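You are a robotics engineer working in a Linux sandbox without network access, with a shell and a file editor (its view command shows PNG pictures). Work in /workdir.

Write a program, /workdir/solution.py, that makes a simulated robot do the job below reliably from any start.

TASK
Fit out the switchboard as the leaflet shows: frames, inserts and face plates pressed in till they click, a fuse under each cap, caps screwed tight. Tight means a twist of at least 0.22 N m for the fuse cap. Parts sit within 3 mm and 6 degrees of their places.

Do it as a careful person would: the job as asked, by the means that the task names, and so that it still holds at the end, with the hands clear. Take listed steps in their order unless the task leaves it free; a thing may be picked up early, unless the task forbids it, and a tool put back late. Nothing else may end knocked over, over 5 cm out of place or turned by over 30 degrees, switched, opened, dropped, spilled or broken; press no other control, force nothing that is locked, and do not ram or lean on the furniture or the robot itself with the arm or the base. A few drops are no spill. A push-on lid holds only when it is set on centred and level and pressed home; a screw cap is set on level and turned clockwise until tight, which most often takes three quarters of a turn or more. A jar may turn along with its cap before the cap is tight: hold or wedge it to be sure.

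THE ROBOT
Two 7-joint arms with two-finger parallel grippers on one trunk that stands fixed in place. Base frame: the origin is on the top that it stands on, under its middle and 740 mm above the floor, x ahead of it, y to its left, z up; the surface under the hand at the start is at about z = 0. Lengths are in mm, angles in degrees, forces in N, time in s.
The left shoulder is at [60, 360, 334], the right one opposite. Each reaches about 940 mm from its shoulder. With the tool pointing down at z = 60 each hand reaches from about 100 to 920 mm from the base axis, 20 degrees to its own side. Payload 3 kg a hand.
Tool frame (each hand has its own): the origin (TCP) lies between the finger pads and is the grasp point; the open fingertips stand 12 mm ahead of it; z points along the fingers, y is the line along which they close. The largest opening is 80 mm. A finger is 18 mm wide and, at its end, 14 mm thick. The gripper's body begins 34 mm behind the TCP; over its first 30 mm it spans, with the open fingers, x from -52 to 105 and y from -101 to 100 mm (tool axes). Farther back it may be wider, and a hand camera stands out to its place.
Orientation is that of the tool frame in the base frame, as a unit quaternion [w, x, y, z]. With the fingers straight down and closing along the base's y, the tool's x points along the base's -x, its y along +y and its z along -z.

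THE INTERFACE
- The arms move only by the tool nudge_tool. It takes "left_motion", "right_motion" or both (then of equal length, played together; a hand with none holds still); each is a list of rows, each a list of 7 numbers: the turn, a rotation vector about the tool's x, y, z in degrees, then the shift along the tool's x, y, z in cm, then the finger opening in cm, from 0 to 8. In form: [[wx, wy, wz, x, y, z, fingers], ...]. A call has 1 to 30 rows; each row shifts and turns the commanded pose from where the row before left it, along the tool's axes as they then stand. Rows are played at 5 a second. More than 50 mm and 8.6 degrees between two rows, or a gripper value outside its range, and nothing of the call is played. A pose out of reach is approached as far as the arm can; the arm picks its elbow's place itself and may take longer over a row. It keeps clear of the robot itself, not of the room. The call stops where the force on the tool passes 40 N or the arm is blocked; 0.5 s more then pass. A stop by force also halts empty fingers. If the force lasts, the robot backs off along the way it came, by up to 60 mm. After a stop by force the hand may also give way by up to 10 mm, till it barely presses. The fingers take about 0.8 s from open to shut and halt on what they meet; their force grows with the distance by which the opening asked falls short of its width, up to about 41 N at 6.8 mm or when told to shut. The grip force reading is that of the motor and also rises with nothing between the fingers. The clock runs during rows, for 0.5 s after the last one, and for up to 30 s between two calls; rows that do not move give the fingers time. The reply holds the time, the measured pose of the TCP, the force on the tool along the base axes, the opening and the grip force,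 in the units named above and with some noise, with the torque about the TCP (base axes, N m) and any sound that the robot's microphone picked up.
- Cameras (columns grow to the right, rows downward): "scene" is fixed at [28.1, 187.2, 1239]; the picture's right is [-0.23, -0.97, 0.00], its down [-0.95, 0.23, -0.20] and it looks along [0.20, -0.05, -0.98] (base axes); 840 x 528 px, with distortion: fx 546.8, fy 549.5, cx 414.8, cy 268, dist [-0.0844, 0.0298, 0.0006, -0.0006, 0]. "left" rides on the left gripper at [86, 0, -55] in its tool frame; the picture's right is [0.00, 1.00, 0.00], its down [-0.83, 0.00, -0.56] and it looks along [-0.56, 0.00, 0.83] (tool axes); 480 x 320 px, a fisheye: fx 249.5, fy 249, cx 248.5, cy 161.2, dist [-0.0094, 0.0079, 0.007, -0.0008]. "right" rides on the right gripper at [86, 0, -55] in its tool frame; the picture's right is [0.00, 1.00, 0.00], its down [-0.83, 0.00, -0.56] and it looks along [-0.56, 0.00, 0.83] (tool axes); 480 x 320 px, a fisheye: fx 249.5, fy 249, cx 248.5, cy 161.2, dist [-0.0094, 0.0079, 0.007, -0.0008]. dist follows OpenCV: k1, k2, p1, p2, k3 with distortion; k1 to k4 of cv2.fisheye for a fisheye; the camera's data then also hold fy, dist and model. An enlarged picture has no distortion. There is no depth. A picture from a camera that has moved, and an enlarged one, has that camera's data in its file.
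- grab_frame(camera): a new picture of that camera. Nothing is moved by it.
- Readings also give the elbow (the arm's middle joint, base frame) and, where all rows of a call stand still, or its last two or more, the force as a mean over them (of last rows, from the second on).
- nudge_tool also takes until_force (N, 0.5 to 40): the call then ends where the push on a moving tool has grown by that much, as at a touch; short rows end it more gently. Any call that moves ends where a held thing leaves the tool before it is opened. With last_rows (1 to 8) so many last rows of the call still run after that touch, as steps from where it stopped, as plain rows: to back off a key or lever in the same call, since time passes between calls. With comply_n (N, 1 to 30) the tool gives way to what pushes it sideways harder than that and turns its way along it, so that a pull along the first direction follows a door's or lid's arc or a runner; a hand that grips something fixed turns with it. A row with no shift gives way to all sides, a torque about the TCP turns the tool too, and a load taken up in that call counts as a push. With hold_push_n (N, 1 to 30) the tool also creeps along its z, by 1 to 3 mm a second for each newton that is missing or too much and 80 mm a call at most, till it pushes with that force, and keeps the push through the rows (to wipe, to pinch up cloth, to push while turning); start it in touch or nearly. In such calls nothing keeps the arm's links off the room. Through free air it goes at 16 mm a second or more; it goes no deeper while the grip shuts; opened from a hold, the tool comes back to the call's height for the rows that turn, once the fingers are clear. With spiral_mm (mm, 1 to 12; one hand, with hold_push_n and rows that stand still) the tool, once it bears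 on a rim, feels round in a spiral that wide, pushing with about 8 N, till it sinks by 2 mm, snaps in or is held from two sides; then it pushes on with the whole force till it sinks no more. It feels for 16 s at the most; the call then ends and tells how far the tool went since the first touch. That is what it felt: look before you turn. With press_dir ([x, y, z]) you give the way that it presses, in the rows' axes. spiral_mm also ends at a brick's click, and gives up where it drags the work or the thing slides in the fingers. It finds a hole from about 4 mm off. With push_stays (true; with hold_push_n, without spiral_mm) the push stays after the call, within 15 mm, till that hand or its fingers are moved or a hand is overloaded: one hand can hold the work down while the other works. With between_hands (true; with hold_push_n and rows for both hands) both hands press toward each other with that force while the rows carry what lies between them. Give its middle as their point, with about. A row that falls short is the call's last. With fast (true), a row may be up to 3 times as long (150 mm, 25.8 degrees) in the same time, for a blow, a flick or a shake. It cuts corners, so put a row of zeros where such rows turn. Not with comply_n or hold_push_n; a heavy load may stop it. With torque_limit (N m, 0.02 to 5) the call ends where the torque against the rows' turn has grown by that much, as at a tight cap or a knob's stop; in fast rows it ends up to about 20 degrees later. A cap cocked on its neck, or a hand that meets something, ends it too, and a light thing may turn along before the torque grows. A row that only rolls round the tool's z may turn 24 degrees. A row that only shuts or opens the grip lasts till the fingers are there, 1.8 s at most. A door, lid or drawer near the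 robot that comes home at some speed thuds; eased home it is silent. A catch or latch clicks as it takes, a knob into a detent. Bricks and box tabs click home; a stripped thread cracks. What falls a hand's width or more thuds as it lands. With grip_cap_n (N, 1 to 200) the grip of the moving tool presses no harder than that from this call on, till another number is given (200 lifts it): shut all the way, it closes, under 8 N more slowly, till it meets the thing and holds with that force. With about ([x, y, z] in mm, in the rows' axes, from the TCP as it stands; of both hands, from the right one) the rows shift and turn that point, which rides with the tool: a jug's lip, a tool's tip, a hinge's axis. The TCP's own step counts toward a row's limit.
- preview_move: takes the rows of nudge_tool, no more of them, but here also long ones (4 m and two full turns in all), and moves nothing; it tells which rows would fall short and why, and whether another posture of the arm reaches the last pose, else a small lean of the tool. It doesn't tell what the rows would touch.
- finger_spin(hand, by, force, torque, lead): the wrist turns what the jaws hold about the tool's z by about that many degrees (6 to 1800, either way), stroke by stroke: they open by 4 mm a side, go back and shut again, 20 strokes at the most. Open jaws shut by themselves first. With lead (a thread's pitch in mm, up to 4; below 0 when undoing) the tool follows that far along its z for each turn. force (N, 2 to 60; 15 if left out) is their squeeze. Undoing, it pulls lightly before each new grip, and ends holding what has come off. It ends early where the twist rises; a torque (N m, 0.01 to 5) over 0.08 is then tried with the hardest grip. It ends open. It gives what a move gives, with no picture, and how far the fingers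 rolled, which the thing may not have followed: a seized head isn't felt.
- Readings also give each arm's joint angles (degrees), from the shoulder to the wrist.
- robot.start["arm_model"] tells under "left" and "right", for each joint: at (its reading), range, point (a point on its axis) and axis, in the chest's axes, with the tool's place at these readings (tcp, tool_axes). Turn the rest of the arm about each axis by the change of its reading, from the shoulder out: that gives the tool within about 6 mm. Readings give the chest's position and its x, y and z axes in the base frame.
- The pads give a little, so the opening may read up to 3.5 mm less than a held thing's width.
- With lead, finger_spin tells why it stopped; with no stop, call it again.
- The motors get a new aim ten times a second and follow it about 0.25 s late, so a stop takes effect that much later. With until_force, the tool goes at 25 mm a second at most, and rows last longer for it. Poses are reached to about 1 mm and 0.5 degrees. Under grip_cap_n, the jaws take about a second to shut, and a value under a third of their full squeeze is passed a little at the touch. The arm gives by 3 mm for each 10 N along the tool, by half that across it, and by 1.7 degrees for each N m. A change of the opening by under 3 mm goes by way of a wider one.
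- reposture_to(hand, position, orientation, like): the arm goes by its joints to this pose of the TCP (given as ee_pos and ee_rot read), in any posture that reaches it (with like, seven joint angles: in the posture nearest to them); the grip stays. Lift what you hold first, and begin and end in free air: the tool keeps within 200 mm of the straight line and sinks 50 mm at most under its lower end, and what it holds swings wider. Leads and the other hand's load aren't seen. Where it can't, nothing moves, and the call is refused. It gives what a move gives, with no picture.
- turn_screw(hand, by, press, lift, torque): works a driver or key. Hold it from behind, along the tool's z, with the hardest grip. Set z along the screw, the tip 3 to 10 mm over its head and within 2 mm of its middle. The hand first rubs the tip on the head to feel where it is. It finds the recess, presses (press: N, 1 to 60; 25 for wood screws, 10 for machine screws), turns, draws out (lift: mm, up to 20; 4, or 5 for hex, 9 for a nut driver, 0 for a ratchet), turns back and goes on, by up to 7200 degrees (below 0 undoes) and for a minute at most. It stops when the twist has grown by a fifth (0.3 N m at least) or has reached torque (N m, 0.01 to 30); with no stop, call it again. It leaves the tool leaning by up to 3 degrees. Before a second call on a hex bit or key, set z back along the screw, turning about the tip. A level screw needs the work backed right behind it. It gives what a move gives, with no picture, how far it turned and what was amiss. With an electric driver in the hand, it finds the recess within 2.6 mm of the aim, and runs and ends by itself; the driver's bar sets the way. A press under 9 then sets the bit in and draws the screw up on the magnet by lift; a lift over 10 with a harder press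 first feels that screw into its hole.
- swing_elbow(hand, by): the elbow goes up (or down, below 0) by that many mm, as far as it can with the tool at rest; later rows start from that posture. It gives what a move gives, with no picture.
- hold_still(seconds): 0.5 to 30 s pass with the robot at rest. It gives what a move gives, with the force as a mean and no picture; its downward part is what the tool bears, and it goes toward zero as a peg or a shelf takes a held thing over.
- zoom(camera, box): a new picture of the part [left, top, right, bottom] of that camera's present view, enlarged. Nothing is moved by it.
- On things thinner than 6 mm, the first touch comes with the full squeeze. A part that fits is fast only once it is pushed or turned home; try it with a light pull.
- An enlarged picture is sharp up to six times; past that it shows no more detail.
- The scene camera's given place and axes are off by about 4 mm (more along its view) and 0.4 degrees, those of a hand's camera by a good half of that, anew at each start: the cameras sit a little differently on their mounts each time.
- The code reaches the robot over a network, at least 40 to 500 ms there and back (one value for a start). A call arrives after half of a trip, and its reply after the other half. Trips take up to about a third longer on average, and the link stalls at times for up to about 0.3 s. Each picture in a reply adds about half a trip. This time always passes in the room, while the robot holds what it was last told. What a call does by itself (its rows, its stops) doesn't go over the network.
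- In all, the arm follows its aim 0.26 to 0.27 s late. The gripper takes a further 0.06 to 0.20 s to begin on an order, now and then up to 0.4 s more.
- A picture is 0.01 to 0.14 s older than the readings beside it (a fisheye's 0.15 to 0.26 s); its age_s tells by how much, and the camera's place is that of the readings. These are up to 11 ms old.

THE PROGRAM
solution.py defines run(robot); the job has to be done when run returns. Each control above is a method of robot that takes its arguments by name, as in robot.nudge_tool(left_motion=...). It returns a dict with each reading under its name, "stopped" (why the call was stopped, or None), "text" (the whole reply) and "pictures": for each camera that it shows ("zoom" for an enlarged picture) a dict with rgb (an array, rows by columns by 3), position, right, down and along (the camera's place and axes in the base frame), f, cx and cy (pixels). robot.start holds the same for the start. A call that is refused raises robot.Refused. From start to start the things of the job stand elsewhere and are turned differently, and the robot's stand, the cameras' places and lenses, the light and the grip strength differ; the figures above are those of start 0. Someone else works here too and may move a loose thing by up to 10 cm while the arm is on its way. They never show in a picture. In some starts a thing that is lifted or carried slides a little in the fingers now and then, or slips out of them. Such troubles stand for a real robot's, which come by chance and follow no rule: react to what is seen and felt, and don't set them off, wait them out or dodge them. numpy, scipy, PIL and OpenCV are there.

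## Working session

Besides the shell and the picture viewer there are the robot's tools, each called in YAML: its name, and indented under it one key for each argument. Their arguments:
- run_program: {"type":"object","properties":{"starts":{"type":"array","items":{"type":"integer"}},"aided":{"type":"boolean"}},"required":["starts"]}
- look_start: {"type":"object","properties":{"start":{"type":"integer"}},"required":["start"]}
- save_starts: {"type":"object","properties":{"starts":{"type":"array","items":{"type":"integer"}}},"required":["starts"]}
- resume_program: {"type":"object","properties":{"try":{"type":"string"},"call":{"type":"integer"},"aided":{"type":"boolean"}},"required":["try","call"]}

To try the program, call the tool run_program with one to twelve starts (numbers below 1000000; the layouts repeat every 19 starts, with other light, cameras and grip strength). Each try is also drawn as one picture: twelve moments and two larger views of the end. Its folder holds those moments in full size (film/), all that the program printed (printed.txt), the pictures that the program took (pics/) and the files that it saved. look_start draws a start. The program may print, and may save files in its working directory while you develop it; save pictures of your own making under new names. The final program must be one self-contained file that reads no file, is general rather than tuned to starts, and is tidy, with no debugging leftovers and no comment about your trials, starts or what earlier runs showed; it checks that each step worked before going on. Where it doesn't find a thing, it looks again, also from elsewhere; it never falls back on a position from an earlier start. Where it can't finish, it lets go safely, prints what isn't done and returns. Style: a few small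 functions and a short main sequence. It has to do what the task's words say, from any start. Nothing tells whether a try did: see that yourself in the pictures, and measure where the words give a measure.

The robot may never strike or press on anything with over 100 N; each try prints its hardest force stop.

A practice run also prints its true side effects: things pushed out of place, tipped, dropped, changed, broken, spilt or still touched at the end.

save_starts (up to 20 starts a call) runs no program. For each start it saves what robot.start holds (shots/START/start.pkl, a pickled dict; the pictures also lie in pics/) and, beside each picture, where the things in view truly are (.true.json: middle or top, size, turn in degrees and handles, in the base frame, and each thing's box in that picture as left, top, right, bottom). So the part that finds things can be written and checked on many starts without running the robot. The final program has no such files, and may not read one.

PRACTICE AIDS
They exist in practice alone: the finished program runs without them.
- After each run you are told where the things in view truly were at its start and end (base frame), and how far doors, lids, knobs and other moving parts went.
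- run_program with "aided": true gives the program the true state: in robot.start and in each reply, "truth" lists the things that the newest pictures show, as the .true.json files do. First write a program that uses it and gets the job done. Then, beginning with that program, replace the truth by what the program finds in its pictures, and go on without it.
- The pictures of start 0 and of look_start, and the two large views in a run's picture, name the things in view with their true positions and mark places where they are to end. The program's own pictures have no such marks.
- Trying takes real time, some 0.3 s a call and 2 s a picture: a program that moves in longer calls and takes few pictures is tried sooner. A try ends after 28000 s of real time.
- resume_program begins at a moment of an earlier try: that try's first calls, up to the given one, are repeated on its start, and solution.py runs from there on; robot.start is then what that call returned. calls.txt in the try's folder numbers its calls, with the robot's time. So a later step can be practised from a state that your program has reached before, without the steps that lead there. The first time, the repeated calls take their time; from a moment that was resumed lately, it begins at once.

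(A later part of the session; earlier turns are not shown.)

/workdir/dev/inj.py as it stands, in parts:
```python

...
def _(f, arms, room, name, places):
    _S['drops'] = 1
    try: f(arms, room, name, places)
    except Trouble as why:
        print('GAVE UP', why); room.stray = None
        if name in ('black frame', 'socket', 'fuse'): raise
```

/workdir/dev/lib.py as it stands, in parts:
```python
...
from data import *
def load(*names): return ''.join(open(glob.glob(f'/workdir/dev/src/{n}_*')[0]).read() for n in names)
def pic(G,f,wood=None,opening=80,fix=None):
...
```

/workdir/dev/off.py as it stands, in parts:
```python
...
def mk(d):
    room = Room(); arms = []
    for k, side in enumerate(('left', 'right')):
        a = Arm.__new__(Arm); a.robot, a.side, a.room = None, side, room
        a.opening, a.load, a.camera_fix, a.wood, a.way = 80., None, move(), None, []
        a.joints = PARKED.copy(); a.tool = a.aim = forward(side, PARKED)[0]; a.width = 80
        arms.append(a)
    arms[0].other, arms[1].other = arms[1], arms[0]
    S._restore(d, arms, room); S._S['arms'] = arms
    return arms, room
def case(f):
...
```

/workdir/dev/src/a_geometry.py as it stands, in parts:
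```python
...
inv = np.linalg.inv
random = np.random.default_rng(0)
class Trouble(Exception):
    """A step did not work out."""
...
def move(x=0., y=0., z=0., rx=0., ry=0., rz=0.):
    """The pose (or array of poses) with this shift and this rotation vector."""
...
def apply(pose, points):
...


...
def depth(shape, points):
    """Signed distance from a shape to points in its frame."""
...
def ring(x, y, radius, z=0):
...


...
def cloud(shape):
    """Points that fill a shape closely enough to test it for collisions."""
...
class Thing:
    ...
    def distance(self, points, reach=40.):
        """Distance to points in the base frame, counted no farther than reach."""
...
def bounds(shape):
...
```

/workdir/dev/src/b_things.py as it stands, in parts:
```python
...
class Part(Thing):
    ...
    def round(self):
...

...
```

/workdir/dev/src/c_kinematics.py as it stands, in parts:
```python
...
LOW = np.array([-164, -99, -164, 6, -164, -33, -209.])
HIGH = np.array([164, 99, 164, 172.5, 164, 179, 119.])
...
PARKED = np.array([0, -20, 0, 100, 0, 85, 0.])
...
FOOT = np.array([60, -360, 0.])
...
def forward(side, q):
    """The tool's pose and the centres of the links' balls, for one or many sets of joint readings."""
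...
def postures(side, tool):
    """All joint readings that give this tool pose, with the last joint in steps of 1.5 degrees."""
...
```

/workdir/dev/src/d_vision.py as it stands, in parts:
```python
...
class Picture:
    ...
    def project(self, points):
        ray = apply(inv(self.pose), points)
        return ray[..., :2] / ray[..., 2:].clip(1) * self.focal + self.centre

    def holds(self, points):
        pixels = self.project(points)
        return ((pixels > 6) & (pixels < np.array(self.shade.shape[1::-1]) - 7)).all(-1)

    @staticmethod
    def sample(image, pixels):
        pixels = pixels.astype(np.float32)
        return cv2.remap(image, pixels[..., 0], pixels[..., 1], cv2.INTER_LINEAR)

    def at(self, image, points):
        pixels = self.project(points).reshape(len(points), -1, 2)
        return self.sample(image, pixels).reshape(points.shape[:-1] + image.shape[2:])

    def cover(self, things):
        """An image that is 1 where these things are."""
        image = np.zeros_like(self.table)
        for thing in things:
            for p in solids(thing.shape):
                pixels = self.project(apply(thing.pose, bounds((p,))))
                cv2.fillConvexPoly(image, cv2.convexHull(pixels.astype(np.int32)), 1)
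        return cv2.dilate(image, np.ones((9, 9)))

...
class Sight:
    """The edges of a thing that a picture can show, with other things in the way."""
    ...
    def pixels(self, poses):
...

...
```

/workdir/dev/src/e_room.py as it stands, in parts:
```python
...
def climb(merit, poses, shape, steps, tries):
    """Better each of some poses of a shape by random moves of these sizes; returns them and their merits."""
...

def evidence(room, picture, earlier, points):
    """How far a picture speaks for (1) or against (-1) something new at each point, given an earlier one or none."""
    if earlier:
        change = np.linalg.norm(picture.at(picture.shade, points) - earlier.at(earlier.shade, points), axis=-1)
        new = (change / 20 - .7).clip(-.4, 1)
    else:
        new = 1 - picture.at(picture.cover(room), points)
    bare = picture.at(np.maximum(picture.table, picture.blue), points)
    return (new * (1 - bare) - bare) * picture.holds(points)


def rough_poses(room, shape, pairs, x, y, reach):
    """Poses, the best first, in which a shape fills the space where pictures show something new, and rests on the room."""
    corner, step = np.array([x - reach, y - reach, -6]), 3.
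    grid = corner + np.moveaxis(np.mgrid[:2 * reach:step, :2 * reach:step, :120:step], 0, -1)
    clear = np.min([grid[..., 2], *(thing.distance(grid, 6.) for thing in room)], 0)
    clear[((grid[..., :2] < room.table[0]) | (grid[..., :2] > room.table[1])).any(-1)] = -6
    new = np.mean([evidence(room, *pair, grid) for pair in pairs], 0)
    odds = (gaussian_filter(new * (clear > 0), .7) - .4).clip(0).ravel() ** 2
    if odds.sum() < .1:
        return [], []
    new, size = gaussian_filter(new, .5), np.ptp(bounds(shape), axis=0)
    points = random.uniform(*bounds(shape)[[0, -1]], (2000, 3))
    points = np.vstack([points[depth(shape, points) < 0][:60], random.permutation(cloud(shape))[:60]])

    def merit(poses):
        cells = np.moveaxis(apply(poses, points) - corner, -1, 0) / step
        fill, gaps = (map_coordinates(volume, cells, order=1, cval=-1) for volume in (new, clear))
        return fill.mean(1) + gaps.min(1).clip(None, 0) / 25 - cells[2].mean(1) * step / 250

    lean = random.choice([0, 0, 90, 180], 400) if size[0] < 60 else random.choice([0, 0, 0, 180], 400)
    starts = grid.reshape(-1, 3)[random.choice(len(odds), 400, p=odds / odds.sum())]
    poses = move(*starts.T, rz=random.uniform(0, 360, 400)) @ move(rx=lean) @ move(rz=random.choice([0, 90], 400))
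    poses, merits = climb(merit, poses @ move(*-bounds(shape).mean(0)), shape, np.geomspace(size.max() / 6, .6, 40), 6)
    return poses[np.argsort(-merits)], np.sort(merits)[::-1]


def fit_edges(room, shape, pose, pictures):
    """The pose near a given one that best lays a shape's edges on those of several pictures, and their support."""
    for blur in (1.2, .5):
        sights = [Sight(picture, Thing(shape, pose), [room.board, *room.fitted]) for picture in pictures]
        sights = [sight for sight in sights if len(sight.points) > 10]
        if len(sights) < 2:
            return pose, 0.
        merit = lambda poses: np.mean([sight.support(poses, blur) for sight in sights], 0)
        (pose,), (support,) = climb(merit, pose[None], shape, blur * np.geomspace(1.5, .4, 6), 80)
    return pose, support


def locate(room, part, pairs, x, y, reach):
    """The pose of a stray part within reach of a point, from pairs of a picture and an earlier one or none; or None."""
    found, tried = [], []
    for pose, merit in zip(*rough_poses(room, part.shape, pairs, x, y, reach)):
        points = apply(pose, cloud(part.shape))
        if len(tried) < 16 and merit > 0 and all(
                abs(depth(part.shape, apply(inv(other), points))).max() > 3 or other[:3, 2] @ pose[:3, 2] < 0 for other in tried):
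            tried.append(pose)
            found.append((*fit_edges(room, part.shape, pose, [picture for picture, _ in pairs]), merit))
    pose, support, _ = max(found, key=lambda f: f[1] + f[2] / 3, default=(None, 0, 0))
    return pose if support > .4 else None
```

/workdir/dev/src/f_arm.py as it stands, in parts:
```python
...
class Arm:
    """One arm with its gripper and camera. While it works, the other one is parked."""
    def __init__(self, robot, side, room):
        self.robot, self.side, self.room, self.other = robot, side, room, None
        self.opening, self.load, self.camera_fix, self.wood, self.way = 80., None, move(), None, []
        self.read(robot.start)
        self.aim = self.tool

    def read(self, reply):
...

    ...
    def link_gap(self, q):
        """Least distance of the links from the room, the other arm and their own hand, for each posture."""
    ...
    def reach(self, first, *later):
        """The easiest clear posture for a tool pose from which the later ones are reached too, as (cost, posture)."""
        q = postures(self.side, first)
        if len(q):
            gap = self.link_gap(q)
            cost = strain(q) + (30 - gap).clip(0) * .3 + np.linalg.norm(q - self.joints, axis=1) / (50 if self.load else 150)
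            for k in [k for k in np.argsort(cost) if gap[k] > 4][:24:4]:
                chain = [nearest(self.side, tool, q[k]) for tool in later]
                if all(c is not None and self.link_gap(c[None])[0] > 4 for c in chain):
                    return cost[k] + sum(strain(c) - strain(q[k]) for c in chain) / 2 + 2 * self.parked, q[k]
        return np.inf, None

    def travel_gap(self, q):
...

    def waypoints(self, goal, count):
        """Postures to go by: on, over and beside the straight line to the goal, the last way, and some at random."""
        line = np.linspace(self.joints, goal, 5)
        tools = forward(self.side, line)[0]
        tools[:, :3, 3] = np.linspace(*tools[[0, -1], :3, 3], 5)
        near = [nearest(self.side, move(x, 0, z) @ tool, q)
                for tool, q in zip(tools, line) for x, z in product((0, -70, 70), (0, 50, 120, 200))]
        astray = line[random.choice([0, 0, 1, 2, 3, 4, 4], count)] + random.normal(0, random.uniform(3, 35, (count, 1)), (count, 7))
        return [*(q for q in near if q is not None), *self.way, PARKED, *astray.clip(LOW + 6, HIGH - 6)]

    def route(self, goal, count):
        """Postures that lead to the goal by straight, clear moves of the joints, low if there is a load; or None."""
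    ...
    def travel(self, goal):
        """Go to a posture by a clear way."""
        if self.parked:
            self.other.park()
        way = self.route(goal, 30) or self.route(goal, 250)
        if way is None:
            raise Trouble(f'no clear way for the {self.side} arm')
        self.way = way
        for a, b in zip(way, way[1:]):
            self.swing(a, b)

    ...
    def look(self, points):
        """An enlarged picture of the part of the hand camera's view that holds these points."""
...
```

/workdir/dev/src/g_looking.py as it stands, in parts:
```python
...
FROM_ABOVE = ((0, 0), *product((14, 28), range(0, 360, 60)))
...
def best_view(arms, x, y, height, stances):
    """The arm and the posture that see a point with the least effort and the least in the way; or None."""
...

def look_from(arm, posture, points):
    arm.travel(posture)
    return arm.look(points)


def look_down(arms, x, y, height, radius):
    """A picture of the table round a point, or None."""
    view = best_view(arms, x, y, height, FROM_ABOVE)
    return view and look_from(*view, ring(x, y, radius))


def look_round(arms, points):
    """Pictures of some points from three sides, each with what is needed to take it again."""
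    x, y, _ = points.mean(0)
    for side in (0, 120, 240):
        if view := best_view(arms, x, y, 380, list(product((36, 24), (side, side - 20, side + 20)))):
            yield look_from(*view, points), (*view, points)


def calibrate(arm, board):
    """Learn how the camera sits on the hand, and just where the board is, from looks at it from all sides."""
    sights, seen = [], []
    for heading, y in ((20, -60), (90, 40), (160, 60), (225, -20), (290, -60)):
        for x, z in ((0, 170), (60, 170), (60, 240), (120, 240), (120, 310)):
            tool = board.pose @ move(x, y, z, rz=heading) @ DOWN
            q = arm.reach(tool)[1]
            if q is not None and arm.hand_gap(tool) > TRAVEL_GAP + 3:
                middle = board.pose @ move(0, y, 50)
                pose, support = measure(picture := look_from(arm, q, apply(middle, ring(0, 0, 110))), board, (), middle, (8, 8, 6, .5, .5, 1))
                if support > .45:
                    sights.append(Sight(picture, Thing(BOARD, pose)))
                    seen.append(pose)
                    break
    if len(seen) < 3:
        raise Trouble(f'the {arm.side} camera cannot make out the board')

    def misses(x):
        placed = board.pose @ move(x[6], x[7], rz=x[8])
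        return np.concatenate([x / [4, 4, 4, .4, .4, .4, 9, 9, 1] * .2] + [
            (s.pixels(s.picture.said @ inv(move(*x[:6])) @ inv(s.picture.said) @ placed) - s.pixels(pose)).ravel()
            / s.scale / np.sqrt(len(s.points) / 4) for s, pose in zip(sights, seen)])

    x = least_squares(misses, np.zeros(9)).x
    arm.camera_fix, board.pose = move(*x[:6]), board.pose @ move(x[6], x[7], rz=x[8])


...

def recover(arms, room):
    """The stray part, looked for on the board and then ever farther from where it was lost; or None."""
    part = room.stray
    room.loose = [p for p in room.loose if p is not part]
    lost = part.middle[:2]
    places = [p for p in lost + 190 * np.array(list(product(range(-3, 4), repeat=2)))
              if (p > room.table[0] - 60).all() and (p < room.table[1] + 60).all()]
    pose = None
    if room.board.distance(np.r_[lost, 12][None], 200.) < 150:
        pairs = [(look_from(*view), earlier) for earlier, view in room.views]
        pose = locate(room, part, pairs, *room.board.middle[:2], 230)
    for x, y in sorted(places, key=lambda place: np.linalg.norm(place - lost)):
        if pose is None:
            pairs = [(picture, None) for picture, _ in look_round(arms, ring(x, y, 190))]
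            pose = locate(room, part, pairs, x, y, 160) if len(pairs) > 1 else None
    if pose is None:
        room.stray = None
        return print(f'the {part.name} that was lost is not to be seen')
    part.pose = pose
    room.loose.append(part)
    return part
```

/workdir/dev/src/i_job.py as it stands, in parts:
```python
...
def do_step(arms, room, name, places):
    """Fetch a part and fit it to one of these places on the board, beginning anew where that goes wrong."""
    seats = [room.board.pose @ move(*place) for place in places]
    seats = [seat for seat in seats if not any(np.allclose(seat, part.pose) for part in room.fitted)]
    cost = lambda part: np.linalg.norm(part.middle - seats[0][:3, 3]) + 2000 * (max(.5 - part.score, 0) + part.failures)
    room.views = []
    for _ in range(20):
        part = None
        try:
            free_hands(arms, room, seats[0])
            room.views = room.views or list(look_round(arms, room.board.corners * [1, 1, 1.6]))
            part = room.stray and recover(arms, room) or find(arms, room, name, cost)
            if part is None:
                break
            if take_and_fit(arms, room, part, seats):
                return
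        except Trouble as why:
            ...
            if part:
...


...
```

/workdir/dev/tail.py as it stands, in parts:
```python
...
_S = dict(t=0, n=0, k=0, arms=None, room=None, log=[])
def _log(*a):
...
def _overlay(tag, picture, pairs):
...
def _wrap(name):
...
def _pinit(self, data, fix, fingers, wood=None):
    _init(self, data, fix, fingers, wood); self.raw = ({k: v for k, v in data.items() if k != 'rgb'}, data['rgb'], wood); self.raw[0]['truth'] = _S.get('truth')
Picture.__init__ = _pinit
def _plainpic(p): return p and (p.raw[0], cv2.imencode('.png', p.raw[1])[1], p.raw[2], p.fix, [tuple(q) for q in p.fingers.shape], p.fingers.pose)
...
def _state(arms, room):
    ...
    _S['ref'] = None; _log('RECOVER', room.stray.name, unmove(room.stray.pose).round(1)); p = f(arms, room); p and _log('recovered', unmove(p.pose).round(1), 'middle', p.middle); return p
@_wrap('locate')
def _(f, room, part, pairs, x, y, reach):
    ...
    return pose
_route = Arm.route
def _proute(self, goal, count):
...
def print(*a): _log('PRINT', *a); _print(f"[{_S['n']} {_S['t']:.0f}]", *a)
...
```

View /tmp/a.png

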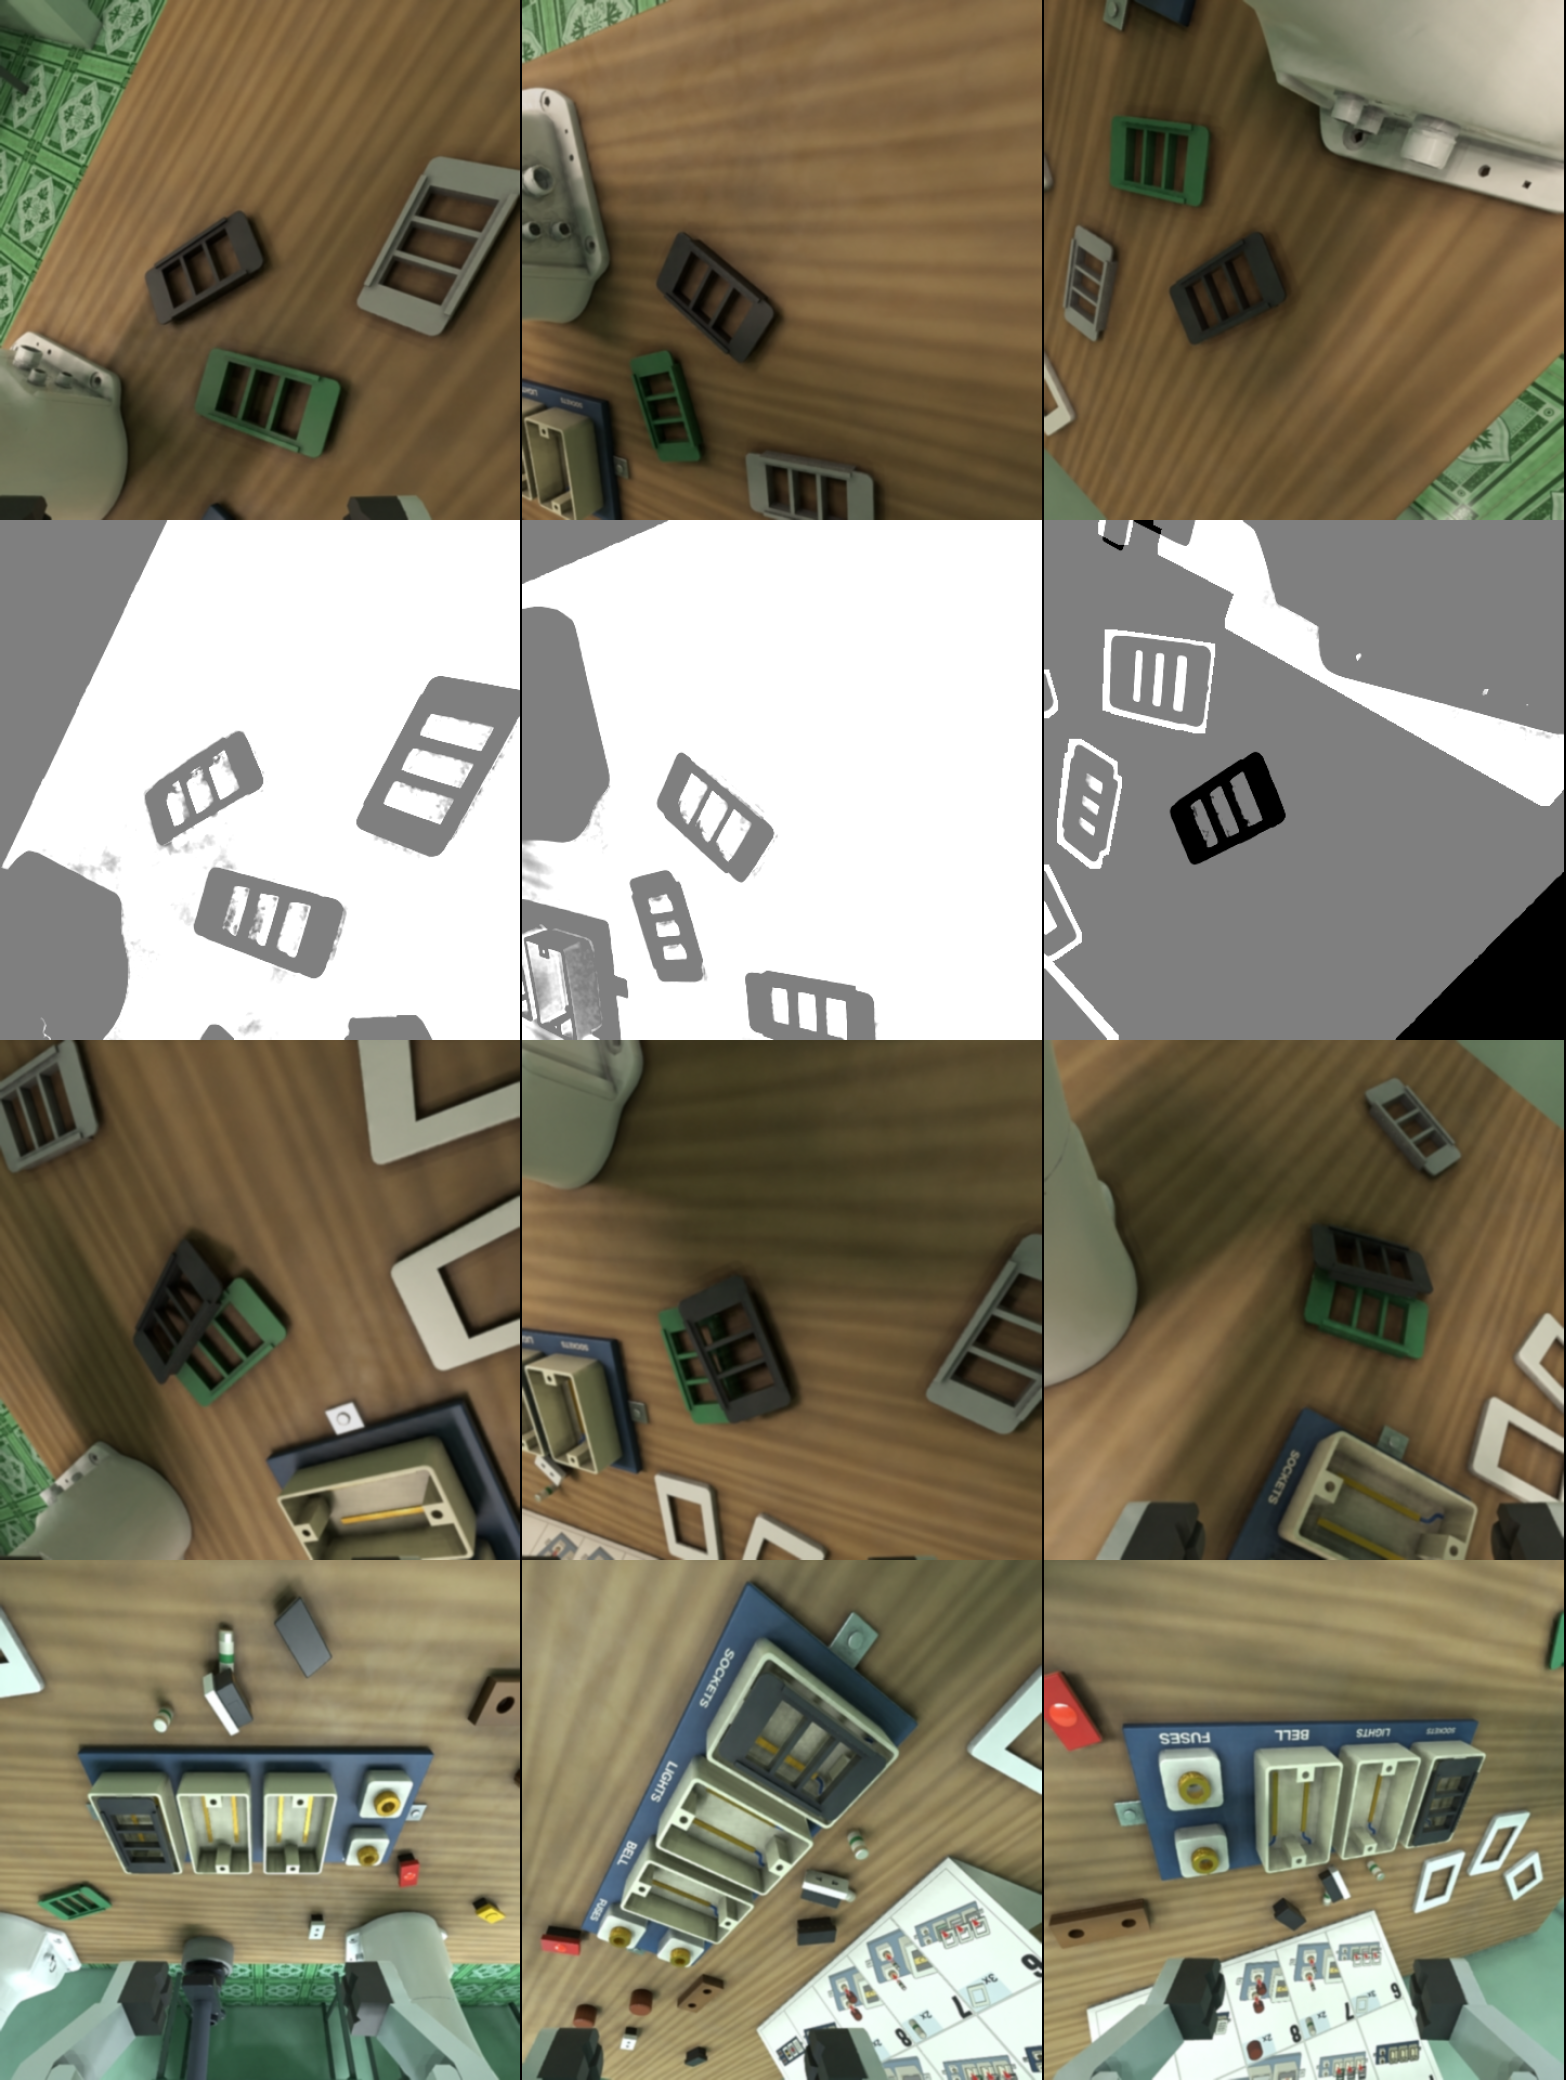

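```bash
cd /workdir; python - <<'EOF'
def sub(p, a, b):
    s = open('dev/src/' + p).read(); assert a in s, a; open('dev/src/' + p, 'w').write(s.replace(a, b))
sub('d_vision.py', '''                pixels = self.project(apply(thing.pose, bounds((p,))))
                cv2.fillConvexPoly(image, cv2.convexHull(pixels.astype(np.int32)), 1)
''', '''                corners = apply(thing.pose, bounds((p,)))
                if apply(inv(self.pose), corners)[:, 2].min() > 20:
                    cv2.fillConvexPoly(image, cv2.convexHull(self.project(corners).astype(np.int32)), 1)
''')
sub('e_room.py', "picture.at(picture.cover(room), points)", "picture.at(picture.cover([room.board, *room.fitted, *room.loose]), points)")
EOF
dev/build; cat > /tmp/t4.py <<'EOF'
from off import *
fs = sorted(glob.glob('/workdir/runs/038_start41/locate*'))[:5] + sorted(glob.glob('/workdir/runs/038_start49/locate*'))[:3] + sorted(glob.glob('/workdir/runs/038_start42/locate*'))[:4]
for f in fs[int(sys.argv[1])::2]:
    arms, room, part, pairs, where = case(f)
    t = time.time(); poses, merits = rough_poses(room, part.shape, pairs, *where)
    print(f[18:], part.name, np.round(where), '%.1fs' % (time.time() - t))
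    seen = []
    for p, m in zip(poses, merits):
        c = apply(p, bounds(part.shape)).mean(0)
        if len(seen) < 3 and all(np.linalg.norm(c - s) > 30 for s in seen):
            seen.append(c); q, sup = fit_edges(room, part.shape, p, [a for a, b in pairs]); print('    ', c.round(), 'merit %.2f' % m, 'up', p[:3, 2], 'sup %.2f' % sup, apply(q, bounds(part.shape)).mean(0).round())
d = pickle.load(open(f, 'rb')); print(d['pairs'][0][0][0]['truth'][:1])
EOF
dev/py /tmp/t4.py 0 > /tmp/o0 & dev/py /tmp/t4.py 1; wait; cat /tmp/o0
```

```text
1639 solution.py
start41/locate089_14.pkl black frame [-102.  576.  160.] 10.0s
     [-197.  508.    1.] merit 0.73 up [0. 0. 1.] sup 0.41 [-200.  519.   -4.]
     [-202.  474.    4.] merit 0.73 up [ 0.09  0.   -1.  ] sup 0.42 [-211.  471.    8.]
     [-200.  542.    4.] merit 0.72 up [0.12 0.07 0.99] sup 0.38 [-198.  549.   -5.]
start41/locate107_16.pkl black frame [ 88. 766. 160.] 3.1s
     [163. 902.  72.] merit 0.13 up [0.06 0.78 0.62] sup 0.17 [162. 896.  75.]
     [191. 894.  83.] merit 0.07 up [-0.05  0.74  0.67] sup 0.18 [187. 886.  90.]
     [120. 897.  85.] merit 0.04 up [ 0.03 -0.59 -0.81] sup 0.21 [113. 897.  89.]
start49/locate088_13.pkl black frame [341. 196. 230.] 13.2s
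     [161. 348.  51.] merit -0.39 up [-0.55  0.16  0.82] sup 0.19 [163. 351.  56.]
     [182. 380.  55.] merit -0.46 up [-0.48  0.42  0.77] sup 0.23 [181. 384.  55.]
     [341. 304.  22.] merit -0.47 up [-0.05 -0.01 -1.  ] sup 0.47 [339. 304.  23.]
start49/locate103_15.pkl black frame [254. 686. 160.] 2.1s
     [ 237.  561. -284.] merit 0.07 up [-0.06 -0.08  0.99] sup 0.17 [ 233.  565. -275.]
     [250. 550.  33.] merit 0.04 up [ 0.28 -0.93  0.24] sup 0.51 [246. 557.  32.]
     [ 227.  511. -273.] merit 0.04 up [-0.35 -0.28 -0.89] sup 0.14 [ 227.  510. -271.]
start42/locate142_21.pkl socket [ 340. -105.  230.] 3.5s
     [466. -79.  22.] merit 0.54 up [0.54 0.06 0.84] sup 0.52 [469. -81.  25.]
     [ 557. -280.   83.] merit 0.30 up [-0.17  0.37 -0.91] sup 0.33 [ 555. -282.   83.]
     [ 556. -248.   94.] merit 0.19 up [-0.06 -0.04  1.  ] sup 0.26 [ 561. -246.   97.]
start42/locate193_32.pkl socket [ 340. -105.  230.] 3.9s
     [ 556. -287.   78.] merit 0.31 up [ 1.   -0.02 -0.02] sup 0.27 [ 567. -297.   77.]
     [ 153. -101.   18.] merit 0.25 up [-0.27 -0.09  0.96] sup 0.73 [153. -99.  13.]
     [ 546. -258.   94.] merit 0.19 up [-0.09 -0.43 -0.9 ] sup 0.23 [ 542. -264.  101.]
[{'name': 'cartridge fuse', 'centre': [497.0, -92.0, 6.0], 'size': [12.0, 12.0, 36.0], 'yaw': -95.0, 'tilt': 90, 'foot_top_z': [-2.0, 14.0]}]
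start41/locate082_13.pkl black frame [ 88. 576. 160.] 10.1s
     [ 91. 577.   9.] merit 0.54 up [-0.    0.06 -1.  ] sup 0.63 [ 89. 578.   7.]
     [ 15. 429.  37.] merit 0.36 up [-0.02 -0.99  0.15] sup 0.42 [ 12. 427.  39.]
     [ 51. 433.  43.] merit 0.16 up [-0.17 -0.98  0.02] sup 0.36 [ 57. 436.  37.]
start41/locate097_15.pkl black frame [ 88. 386. 160.] 3.9s
     [ 12. 334.  -1.] merit 0.66 up [ 0.  0. -1.] sup 0.18 [ 15. 331.  -1.]
     [ 43. 331.  -1.] merit 0.66 up [-0.01  0.   -1.  ] sup 0.18 [ 46. 333.  -6.]
     [-13. 358.  -2.] merit 0.65 up [-0.  0. -1.] sup 0.16 [-17. 357.   1.]
start41/locate115_17.pkl black frame [278. 576. 160.] 2.2s
     [  84.  597. -307.] merit 0.16 up [ 0.   -0.35  0.94] sup 0.15 [  84.  588. -319.]
     [ 174.  634. -275.] merit 0.04 up [-0.15 -0.08  0.99] sup 0.19 [ 173.  633. -266.]
     [  63.  610. -270.] merit 0.03 up [-0.73 -0.    0.68] sup 0.20 [  57.  608. -262.]
start49/locate095_14.pkl black frame [254. 496. 160.] 2.9s
     [258. 522.  20.] merit 0.32 up [ 0.19 -0.44 -0.88] sup 0.53 [257. 525.  23.]
     [124. 374.  42.] merit 0.01 up [-0.86 -0.23  0.46] sup 0.20 [140. 374.  41.]
     [ 156.  368. -257.] merit -0.04 up [-0.06 -0.08  0.99] sup 0.18 [ 154.  358. -266.]
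start42/locate088_13.pkl black frame [ 340. -105.  230.] 8.9s
     [338.  37.  58.] merit 0.51 up [ 0.03  0.05 -1.  ] sup 0.63 [339.  36.  57.]
     [325.  51.  35.] merit 0.33 up [0.42 0.43 0.8 ] sup 0.41 [334.  47.  39.]
     [362.  28.  20.] merit 0.26 up [ 0.01 -0.02  1.  ] sup 0.44 [355.  26.  16.]
start42/locate163_26.pkl socket [ 340. -105.  230.] 3.1s
     [ 460. -100.   14.] merit 0.60 up [ 0.03  0.04 -1.  ] sup 0.57 [ 459. -101.    9.]
     [ 558. -287.   82.] merit 0.31 up [-0.1   0.35 -0.93] sup 0.32 [ 557. -282.   83.]
     [ 543. -260.   93.] merit 0.21 up [ 0.14 -0.18  0.97] sup 0.28 [ 546. -262.   93.]
[{'name': 'cartridge fuse', 'centre': [497.0, -92.0, 6.0], 'size': [12.0, 12.0, 36.0], 'yaw': -95.0, 'tilt': 90, 'foot_top_z': [-2.0, 14.0]}]
```

```bash
cd /workdir; cat > dev/ed.py <<'EOF'
def sub(p, a, b):
    import glob
    f = glob.glob('/workdir/dev/src/' + p + '*')[0] if p[0] != '/' else p
    s = open(f).read(); assert s.count(a) == 1, (s.count(a), a); open(f, 'w').write(s.replace(a, b))
def between(p, a, b, new):
    import glob
    f = glob.glob('/workdir/dev/src/' + p + '*')[0] if p[0] != '/' else p
    s = open(f).read(); i = s.index(a); j = s.index(b, i) if b else len(s); open(f, 'w').write(s[:i] + new + s[j:])
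EOF
PYTHONPATH=dev python - <<'EOF'
from ed import *
between('e', 'def evidence(', 'def fit_edges(', '''def evidence(room, picture, earlier, points):
    """How far a picture speaks for (1) or against (-1) something new at each point, given an earlier one or none."""
    known = picture.at(picture.cover([room.board, *room.fitted, *room.loose]), points)
    new = 1 - known
    if earlier:
        low, high = (earlier.at(f(earlier.shade, np.ones((3, 3))), points) for f in (cv2.erode, cv2.dilate))
        now = picture.at(picture.shade, points)
        change = (np.linalg.norm(now - now.clip(low, high), axis=-1) / 14 - .6).clip(-.4, 1)
        new = np.where(earlier.shows(points), change, new)
    bare = picture.at(np.maximum(picture.table, picture.blue), points)
    return (new * (1 - bare) - bare) * picture.shows(points)


def rough_poses(room, shape, pairs, x, y, reach):
    """Poses, the best first, in which a shape fills the space where pictures show something new, and rests on the room."""
    corner, step = np.array([x - reach, y - reach, -6]), 3. if reach > 80 else 2.
    grid = corner + np.moveaxis(np.mgrid[:2 * reach:step, :2 * reach:step, :120:step], 0, -1)
    clear = np.min([grid[..., 2], *(thing.distance(grid, 6.) for thing in room)], 0)
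    clear[((grid[..., :2] < room.table[0]) | (grid[..., :2] > room.table[1])).any(-1)] = -6
    new = np.where(clear > -4, np.mean([evidence(room, *pair, grid) for pair in pairs], 0), -1)
    odds = (gaussian_filter(new * (clear > 0), .7) - .3).clip(0).ravel() ** 2
    if odds.sum() < .1:
        return []
    new, size = gaussian_filter(new, .5), np.ptp(bounds(shape), axis=0)
    points = random.uniform(*bounds(shape)[[0, -1]], (2000, 3))
    points = np.vstack([points[depth(shape, points) < 0][:60], random.permutation(cloud(shape))[:60]])

    def merit(poses):
        cells = np.moveaxis(apply(poses, points) - corner, -1, 0) / step
        fill, gaps = (map_coordinates(volume, cells, order=1, cval=-1) for volume in (new, clear))
        return fill.mean(1) + gaps.min(1).clip(None, 0) / 25 - abs(gaps.min(1)).clip(3, None) / 20 + .15 - abs(cells[2].mean(1)) * step / 400

    lean = random.choice([0, 0, 90, 180], 400) if size[0] < 60 else random.choice([0, 0, 0, 180], 400)
    starts = grid.reshape(-1, 3)[random.choice(len(odds), 400, p=odds / odds.sum())]
    poses = move(*starts.T, rz=random.uniform(0, 360, 400)) @ move(rx=lean) @ move(rz=random.choice([0, 90], 400))
    poses, merits = climb(merit, poses @ move(*-bounds(shape).mean(0)), shape, np.geomspace(size.max() / 6, .6, 40), 6)
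    return [(poses[k], merits[k]) for k in np.argsort(-merits) if merits[k] > .1]


''')
sub('d', '''    @staticmethod
    def sample(''', '''    def shows(self, points):
        """Whether points are in the picture and not behind the fingers."""
        return self.holds(points) & (self.at(self.cover([self.fingers]), points) < .5)

    @staticmethod
    def sample(''')
sub('d', "[:, 2].min() > 20:", "[:, 2].min() > 5:")
EOF
sed -i 's/poses, merits = rough_poses(room, part.shape, pairs, \*where)/pm = rough_poses(room, part.shape, pairs, *where)/; s/for p, m in zip(poses, merits)/for p, m in pm/; /truth/d' /tmp/t4.py; dev/build; dev/py /tmp/t4.py 0 > /tmp/o0 & dev/py /tmp/t4.py 1; wait; cat /tmp/o0
```

```text
1645 solution.py
start41/locate089_14.pkl black frame [-102.  576.  160.] 7.8s
     [-39. 435.  63.] merit 0.54 up [-0.26  0.97 -0.02] sup 0.47 [-36. 436.  55.]
     [  4. 441.  72.] merit 0.36 up [-0.07  0.99  0.09] sup 0.39 [ -1. 443.  67.]
     [-70. 472.  91.] merit 0.29 up [ 0.53  0.06 -0.84] sup 0.39 [-69. 473.  93.]
start41/locate107_16.pkl black frame [ 88. 766. 160.] 3.3s
     [154. 902.  75.] merit 0.21 up [0.04 0.85 0.52] sup 0.16 [153. 895.  69.]
     [191. 901.  77.] merit 0.19 up [0.23 0.74 0.63] sup 0.19 [198. 894.  90.]
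     [137. 895. 100.] merit 0.14 up [-0.01 -0.26 -0.97] sup 0.18 [141. 894.  97.]
start49/locate088_13.pkl black frame [341. 196. 230.] 14.6s
start49/locate103_15.pkl black frame [254. 686. 160.] 2.9s
     [251. 545.  30.] merit 0.22 up [-0.3   0.92 -0.25] sup 0.49 [248. 551.  28.]
start42/locate142_21.pkl socket [ 340. -105.  230.] 4.3s
     [469. -79.  22.] merit 0.61 up [0.52 0.23 0.82] sup 0.55 [468. -79.  25.]
start42/locate193_32.pkl socket [ 340. -105.  230.] 4.5s
     [ 150. -105.   19.] merit 0.31 up [0.35 0.93 0.14] sup 0.56 [ 149. -105.   21.]
start41/locate082_13.pkl black frame [ 88. 576. 160.] 7.7s
     [ 90. 578.   8.] merit 0.55 up [ 0.02 -0.02 -1.  ] sup 0.65 [ 90. 577.   7.]
     [ 42. 458.  65.] merit 0.10 up [ 0.01  0.84 -0.54] sup 0.31 [ 48. 457.  51.]
start41/locate097_15.pkl black frame [ 88. 386. 160.] 4.1s
     [ 65. 440.  79.] merit 0.52 up [-0.13 -0.98 -0.15] sup 0.26 [ 64. 450.  77.]
     [  4. 266.  35.] merit 0.50 up [-0.07  0.86 -0.51] sup 0.20 [ 10. 254.  33.]
     [ 20. 269.  62.] merit 0.48 up [-0.25 -0.94  0.22] sup 0.18 [ 23. 269.  62.]
start41/locate115_17.pkl black frame [278. 576. 160.] 2.8s
start49/locate095_14.pkl black frame [254. 496. 160.] 3.2s
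     [258. 520.  20.] merit 0.35 up [-0.19  0.43  0.88] sup 0.66 [258. 522.  17.]
start42/locate088_13.pkl black frame [ 340. -105.  230.] 14.9s
     [336.  37.  58.] merit 0.60 up [ 0.03 -0.08 -1.  ] sup 0.63 [339.  36.  58.]
     [332.  50.  31.] merit 0.37 up [0.12 0.5  0.86] sup 0.42 [334.  46.  25.]
     [364.  44.  43.] merit 0.30 up [-0.19  0.53  0.83] sup 0.39 [358.  47.  40.]
start42/locate163_26.pkl socket [ 340. -105.  230.] 4.6s
     [ 461. -100.   15.] merit 0.60 up [-0.04  0.01 -1.  ] sup 0.56 [ 459. -101.   18.]
```

```bash
cd /workdir; PYTHONPATH=dev python - <<'EOF'
from ed import *
sub('e', '''    known = picture.at(picture.cover([room.board, *room.fitted, *room.loose]), points)
    new = 1 - known
''', '''    new = 1 - picture.at(picture.cover(room), points)
''')
sub('e', '''        return fill.mean(1) + gaps.min(1).clip(None, 0) / 25 - abs(gaps.min(1)).clip(3, None) / 20 + .15 - abs(cells[2].mean(1)) * step / 400
''', '''        unrest = np.maximum(-gaps.min(1), gaps.min(1) - 3).clip(0)
        return fill.mean(1) - unrest / 20 - abs(cells[2].mean(1)) * step / 400
''')
between('e', 'def locate(', None, '''def locate(room, shape, pairs, x, y, reach):
    """The pose of a shape within reach of a point, from pairs of a picture and an earlier one or none; or None."""
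    found, tried = [], []
    for pose, merit in rough_poses(room, shape, pairs, x, y, reach):
        alike = lambda other: abs(depth(shape, apply(inv(other) @ pose, cloud(shape)))).max() < 3 and other[:3, 2] @ pose[:3, 2] > 0
        if len(tried) < 16 and not any(map(alike, tried)):
            tried.append(pose)
            found.append((*fit_edges(room, shape, pose, [picture for picture, _ in pairs]), merit))
    pose, support, _ = max(found, key=lambda f: f[1] + f[2] / 3, default=(None, 0, 0))
    return pose if support > .45 else None

''')
sub('f', '''        self.opening, self.load, self.camera_fix, self.wood, self.way = 80., None, move(), None, []
''', '''        self.opening, self.load, self.camera_fix, self.wood = 80., None, move(), None
        self.way, self.dead_ends = [], [np.full(7, np.inf)]
''')
sub('f', '''        q = postures(self.side, first)
        if len(q):
''', '''        q = postures(self.side, first)
        q = q[cdist(q, self.dead_ends).min(1) > 30]
        if len(q) and (first[0, 3] > 20 or abs(first[1, 3]) > abs(FOOT[1])):
''')
sub('f', '''        """Postures to go by: on, over and beside the straight line to the goal, the last way, and some at random."""
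''', '''        """Postures to go by: near the straight line to the goal, its ends swung round, the last way, and some at random."""
''')
sub('f', '''        return [*(q for q in near if q is not None), *self.way, PARKED, *astray.clip(LOW + 6, HIGH - 6)]
''', '''        swung = [np.r_[q1, q[1:]] for q in line[[0, -1]] for q1 in (*line[:, 0], 0, q[0] - 25, q[0] + 25)]
        return [*(q for q in near if q is not None), *self.way, PARKED, *np.clip([*swung, *astray], LOW + 6, HIGH - 6)]
''')
sub('f', '''        if way is None:
            raise''', '''        if way is None:
            self.dead_ends.append(goal)
            raise''')
sub('f', "self.route(goal, 250)", "self.route(goal, 150)")
between('g', 'def look_from(', 'def calibrate(', '''def look_from(arm, posture, points):
    arm.travel(posture)
    return arm.look(points)


def look_at(arms, points, height, stances):
    """A picture of some points on the table, the arm that took it and its posture; or None."""
    for _ in range(3):
        if view := best_view(arms, *points.mean(0)[:2], height, stances):
            with suppress(Trouble):
                return look_from(*view, points), *view


def look_down(arms, x, y, height, radius):
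    """A picture of the table round a point, or None."""
    view = look_at(arms, ring(x, y, radius), height, FROM_ABOVE)
    return view and view[0]


def look_round(arms, points):
    """Looks at some points from three sides."""
    sides = (list(product((36, 24), (side, side - 20, side + 20))) for side in (0, 120, 240))
    return [view for stances in sides if (view := look_at(arms, points, 380, stances))]


''')
between('g', 'def recover(', None, '''def search_round(arms, room, part, place):
    """The pose of a stray part near a place on the table, or on the board if none is given; or None."""
    if place is None:
        views, (x, y), reach = room.views, room.board.middle[:2], 200
        pairs = [(look_from(arm, posture, room.board.corners), earlier) for earlier, arm, posture in views]
    else:
        (x, y), reach = place, 160
        views = look_round(arms, ring(x, y, 190))
        pairs = [(picture, None) for picture, _, _ in views]
    size, tried = np.ptp(bounds(part.shape), axis=0).max() / 2 + 25, [np.full(3, np.inf)]
    for pose, _ in rough_poses(room, part.shape, pairs, x, y, reach) if len(pairs) > 1 else ():
        middle = replace(part, pose=pose).middle
        if len(tried) < 3 and cdist([middle], tried).min() > size:
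            tried.append(middle)
            around = np.vstack([ring(*middle[:2], size, middle[2] + z) for z in (-20, 20)])
            closer = [(look_from(*view[1:], around), pair[1]) for view, pair in zip(views[::-1], pairs[::-1])]
            if (pose := locate(room, part.shape, closer, *middle[:2], size)) is not None:
                return pose


def recover(arms, room):
    """The stray part, looked for ever farther from where it was lost; or None."""
    part = room.stray
    room.loose = [p for p in room.loose if p is not part]
    lost = part.middle[:2]
    places = [p for p in lost + 200 * np.array(list(product(range(-2, 3), repeat=2)))
              if (p > room.table[0] - 60).all() and (p < room.table[1] + 60).all()]
    to_board = room.board.distance(np.r_[lost, 12][None], 999.)[0] - 30
    for place in sorted([None, *places], key=lambda place: to_board if place is None else np.linalg.norm(place - lost)):
        if (pose := search_round(arms, room, part, place)) is not None:
            part.pose = pose
            room.loose.append(part)
            return part
    room.stray = None
    print(f'the {part.name} that was lost is not to be seen')


''')
sub('i', "room.views or list(look_round(arms, room.board.corners * [1, 1, 1.6]))", "room.views or look_round(arms, room.board.corners)")
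between('/workdir/dev/tail.py', "@_wrap('locate')", "_route = Arm.route", '''@_wrap('rough_poses')
def _(f, room, shape, pairs, x, y, reach):
    if reach > 100 and room.stray:
        _S['k'] += 1; part = room.stray
        _pickle.dump(dict(state=_state(_S['arms'], room), kind=part.kind, colour=tuple(part.colour), pose=part.pose, pairs=[(_plainpic(a), _plainpic(b)) for a, b in pairs], where=(x, y, reach)), open(f"rough{_S['n']:03d}.pkl", 'wb'))
    r = f(room, shape, pairs, x, y, reach)
    if reach > 100 and room.stray: _log('  rough', round(x), round(y), len(pairs), r and (Thing(shape, r[0][0]).middle.round(), round(float(r[0][1]), 2)))
    return r
@_wrap('locate')
def _(f, room, shape, pairs, x, y, reach):
    part = room.stray
    if not part: return f(room, shape, pairs, x, y, reach)
    _pickle.dump(dict(state=_state(_S['arms'], room), kind=part.kind, colour=tuple(part.colour), pose=part.pose, pairs=[(_plainpic(a), _plainpic(b)) for a, b in pairs], where=(x, y, reach)), open(f"locate{_S['n']:03d}.pkl", 'wb'))
    t = _time.process_time(); pose = f(room, shape, pairs, x, y, reach)
    near = [(q['name'][:8], q['centre'], q.get('tilt', 0)) for q in _S.get('truth') or [] if np.hypot(q['centre'][0] - x, q['centre'][1] - y) < 40]
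    _log('  locate', round(x), round(y), None if pose is None else (Thing(shape, pose).middle.round(), 'tilt %.0f' % np.degrees(np.arccos(pose[2, 2].clip(-1, 1)))), 'cpu %.0f' % (_time.process_time() - t), near)
    if pose is not None:
        for p, _ in pairs:
            s = Sight(p, Thing(shape, pose), [room.board, *room.fitted])
            if len(s.points): _overlay('stray', p, [(s, pose, (0, 0, 255))])
    return pose
''')
sub('/workdir/dev/off.py', "a.joints = PARKED.copy()", "a.dead_ends = [np.full(7, np.inf)]; a.joints = PARKED.copy()")
sub('/workdir/dev/tail.py', "self.raw[0]['truth'] = _S.get('truth')", "self.raw[0].setdefault('truth', _S.get('truth'))")
sub('/workdir/dev/inj.py', "    _S['drops'] = 1\n", "    _S['drops'] = 1; _S['tries'] = 0\n")
open('dev/inj.py', 'a').write('''@_wrap('free_hands')
def _(f, *a):
    _S['tries'] += 1
    if _S['tries'] > 9: raise Trouble('too many tries')
    f(*a)
''')
EOF
dev/build; cat > /tmp/t5.py <<'EOF'
from off import *
for f, k, a, b in (('038_start42/locate193*', 1, [58.7, 12.2, 14., 114.8, 3.3, 90.7, 79.1], [96.27, -50.51, 20.68, 168.67, -10.27, 74.08, -3.5]),):
    arms, room, part, pairs, where = case(f); arm = arms[k]
    arm.joints = np.array(a); b = np.array(b)
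    print(forward(arm.side, b)[0], arm.travel_gap(b[None]), arm.link_gap(b[None]))
    t = time.time(); w = arm.route(b, 30); print(w, time.time() - t)
EOF
dev/py /tmp/t5.py;  dev/py /tmp/t4.py 0 > /tmp/o0 & dev/py /tmp/t4.py 1; wait; cat /tmp/o0
```

```text
1678 solution.py
[[   0.36   -0.8     0.48   29.26]
 [  -0.89   -0.45   -0.08 -129.47]
 [   0.28   -0.4    -0.87  275.29]
 [   0.      0.      0.      1.  ]] [26.66] [33.96]
None 6.998233795166016
start41/locate089_14.pkl black frame [-102.  576.  160.] 7.1s
start41/locate107_16.pkl black frame [ 88. 766. 160.] 3.4s
     [158. 901.  78.] merit 0.20 up [0.08 0.8  0.6 ] sup 0.15 [162. 895.  77.]
     [193. 900.  77.] merit 0.20 up [-0.32 -0.73 -0.61] sup 0.22 [197. 897.  70.]
     [132. 895.  99.] merit 0.14 up [0.01 0.27 0.96] sup 0.14 [141. 898.  96.]
start49/locate088_13.pkl black frame [341. 196. 230.] 7.5s
start49/locate103_15.pkl black frame [254. 686. 160.] 2.8s
start42/locate142_21.pkl socket [ 340. -105.  230.] 5.2s
     [469. -78.  22.] merit 0.58 up [ 0.57 -0.08  0.82] sup 0.55 [472. -85.  24.]
start42/locate193_32.pkl socket [ 340. -105.  230.] 5.1s
     [ 153. -101.   21.] merit 0.31 up [-0.44 -0.87  0.21] sup 0.54 [ 154. -103.   20.]
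start41/locate082_13.pkl black frame [ 88. 576. 160.] 7.5s
     [ 91. 578.   8.] merit 0.56 up [-0.03  0.02 -1.  ] sup 0.64 [ 89. 577.   7.]
start41/locate097_15.pkl black frame [ 88. 386. 160.] 3.3s
start41/locate115_17.pkl black frame [278. 576. 160.] 2.7s
start49/locate095_14.pkl black frame [254. 496. 160.] 2.8s
     [257. 529.  27.] merit 0.37 up [ 0.37 -0.73 -0.57] sup 0.37 [258. 531.  25.]
start42/locate088_13.pkl black frame [ 340. -105.  230.] 10.8s
     [340.  37.  55.] merit 0.59 up [0.   0.04 1.  ] sup 0.68 [338.  36.  58.]
     [330.  54.  32.] merit 0.40 up [-0.06 -0.5  -0.86] sup 0.46 [334.  48.  29.]
     [367.  56.  38.] merit 0.32 up [-0.55  0.39  0.73] sup 0.39 [358.  53.  41.]
start42/locate163_26.pkl socket [ 340. -105.  230.] 4.3s
     [ 460. -100.   15.] merit 0.61 up [-0.04  0.02 -1.  ] sup 0.57 [ 460. -101.    9.]
```

```bash
cd /workdir; sed -i 's/first\[0, 3\] > 20 or/first[0, 3] > 55 or/' dev/src/f_arm.py; cat dev/src/[a-i]_*.py dev/tail.py dev/inj.py > solution.py; python -c "import solution"
```

```text
(no output)
```

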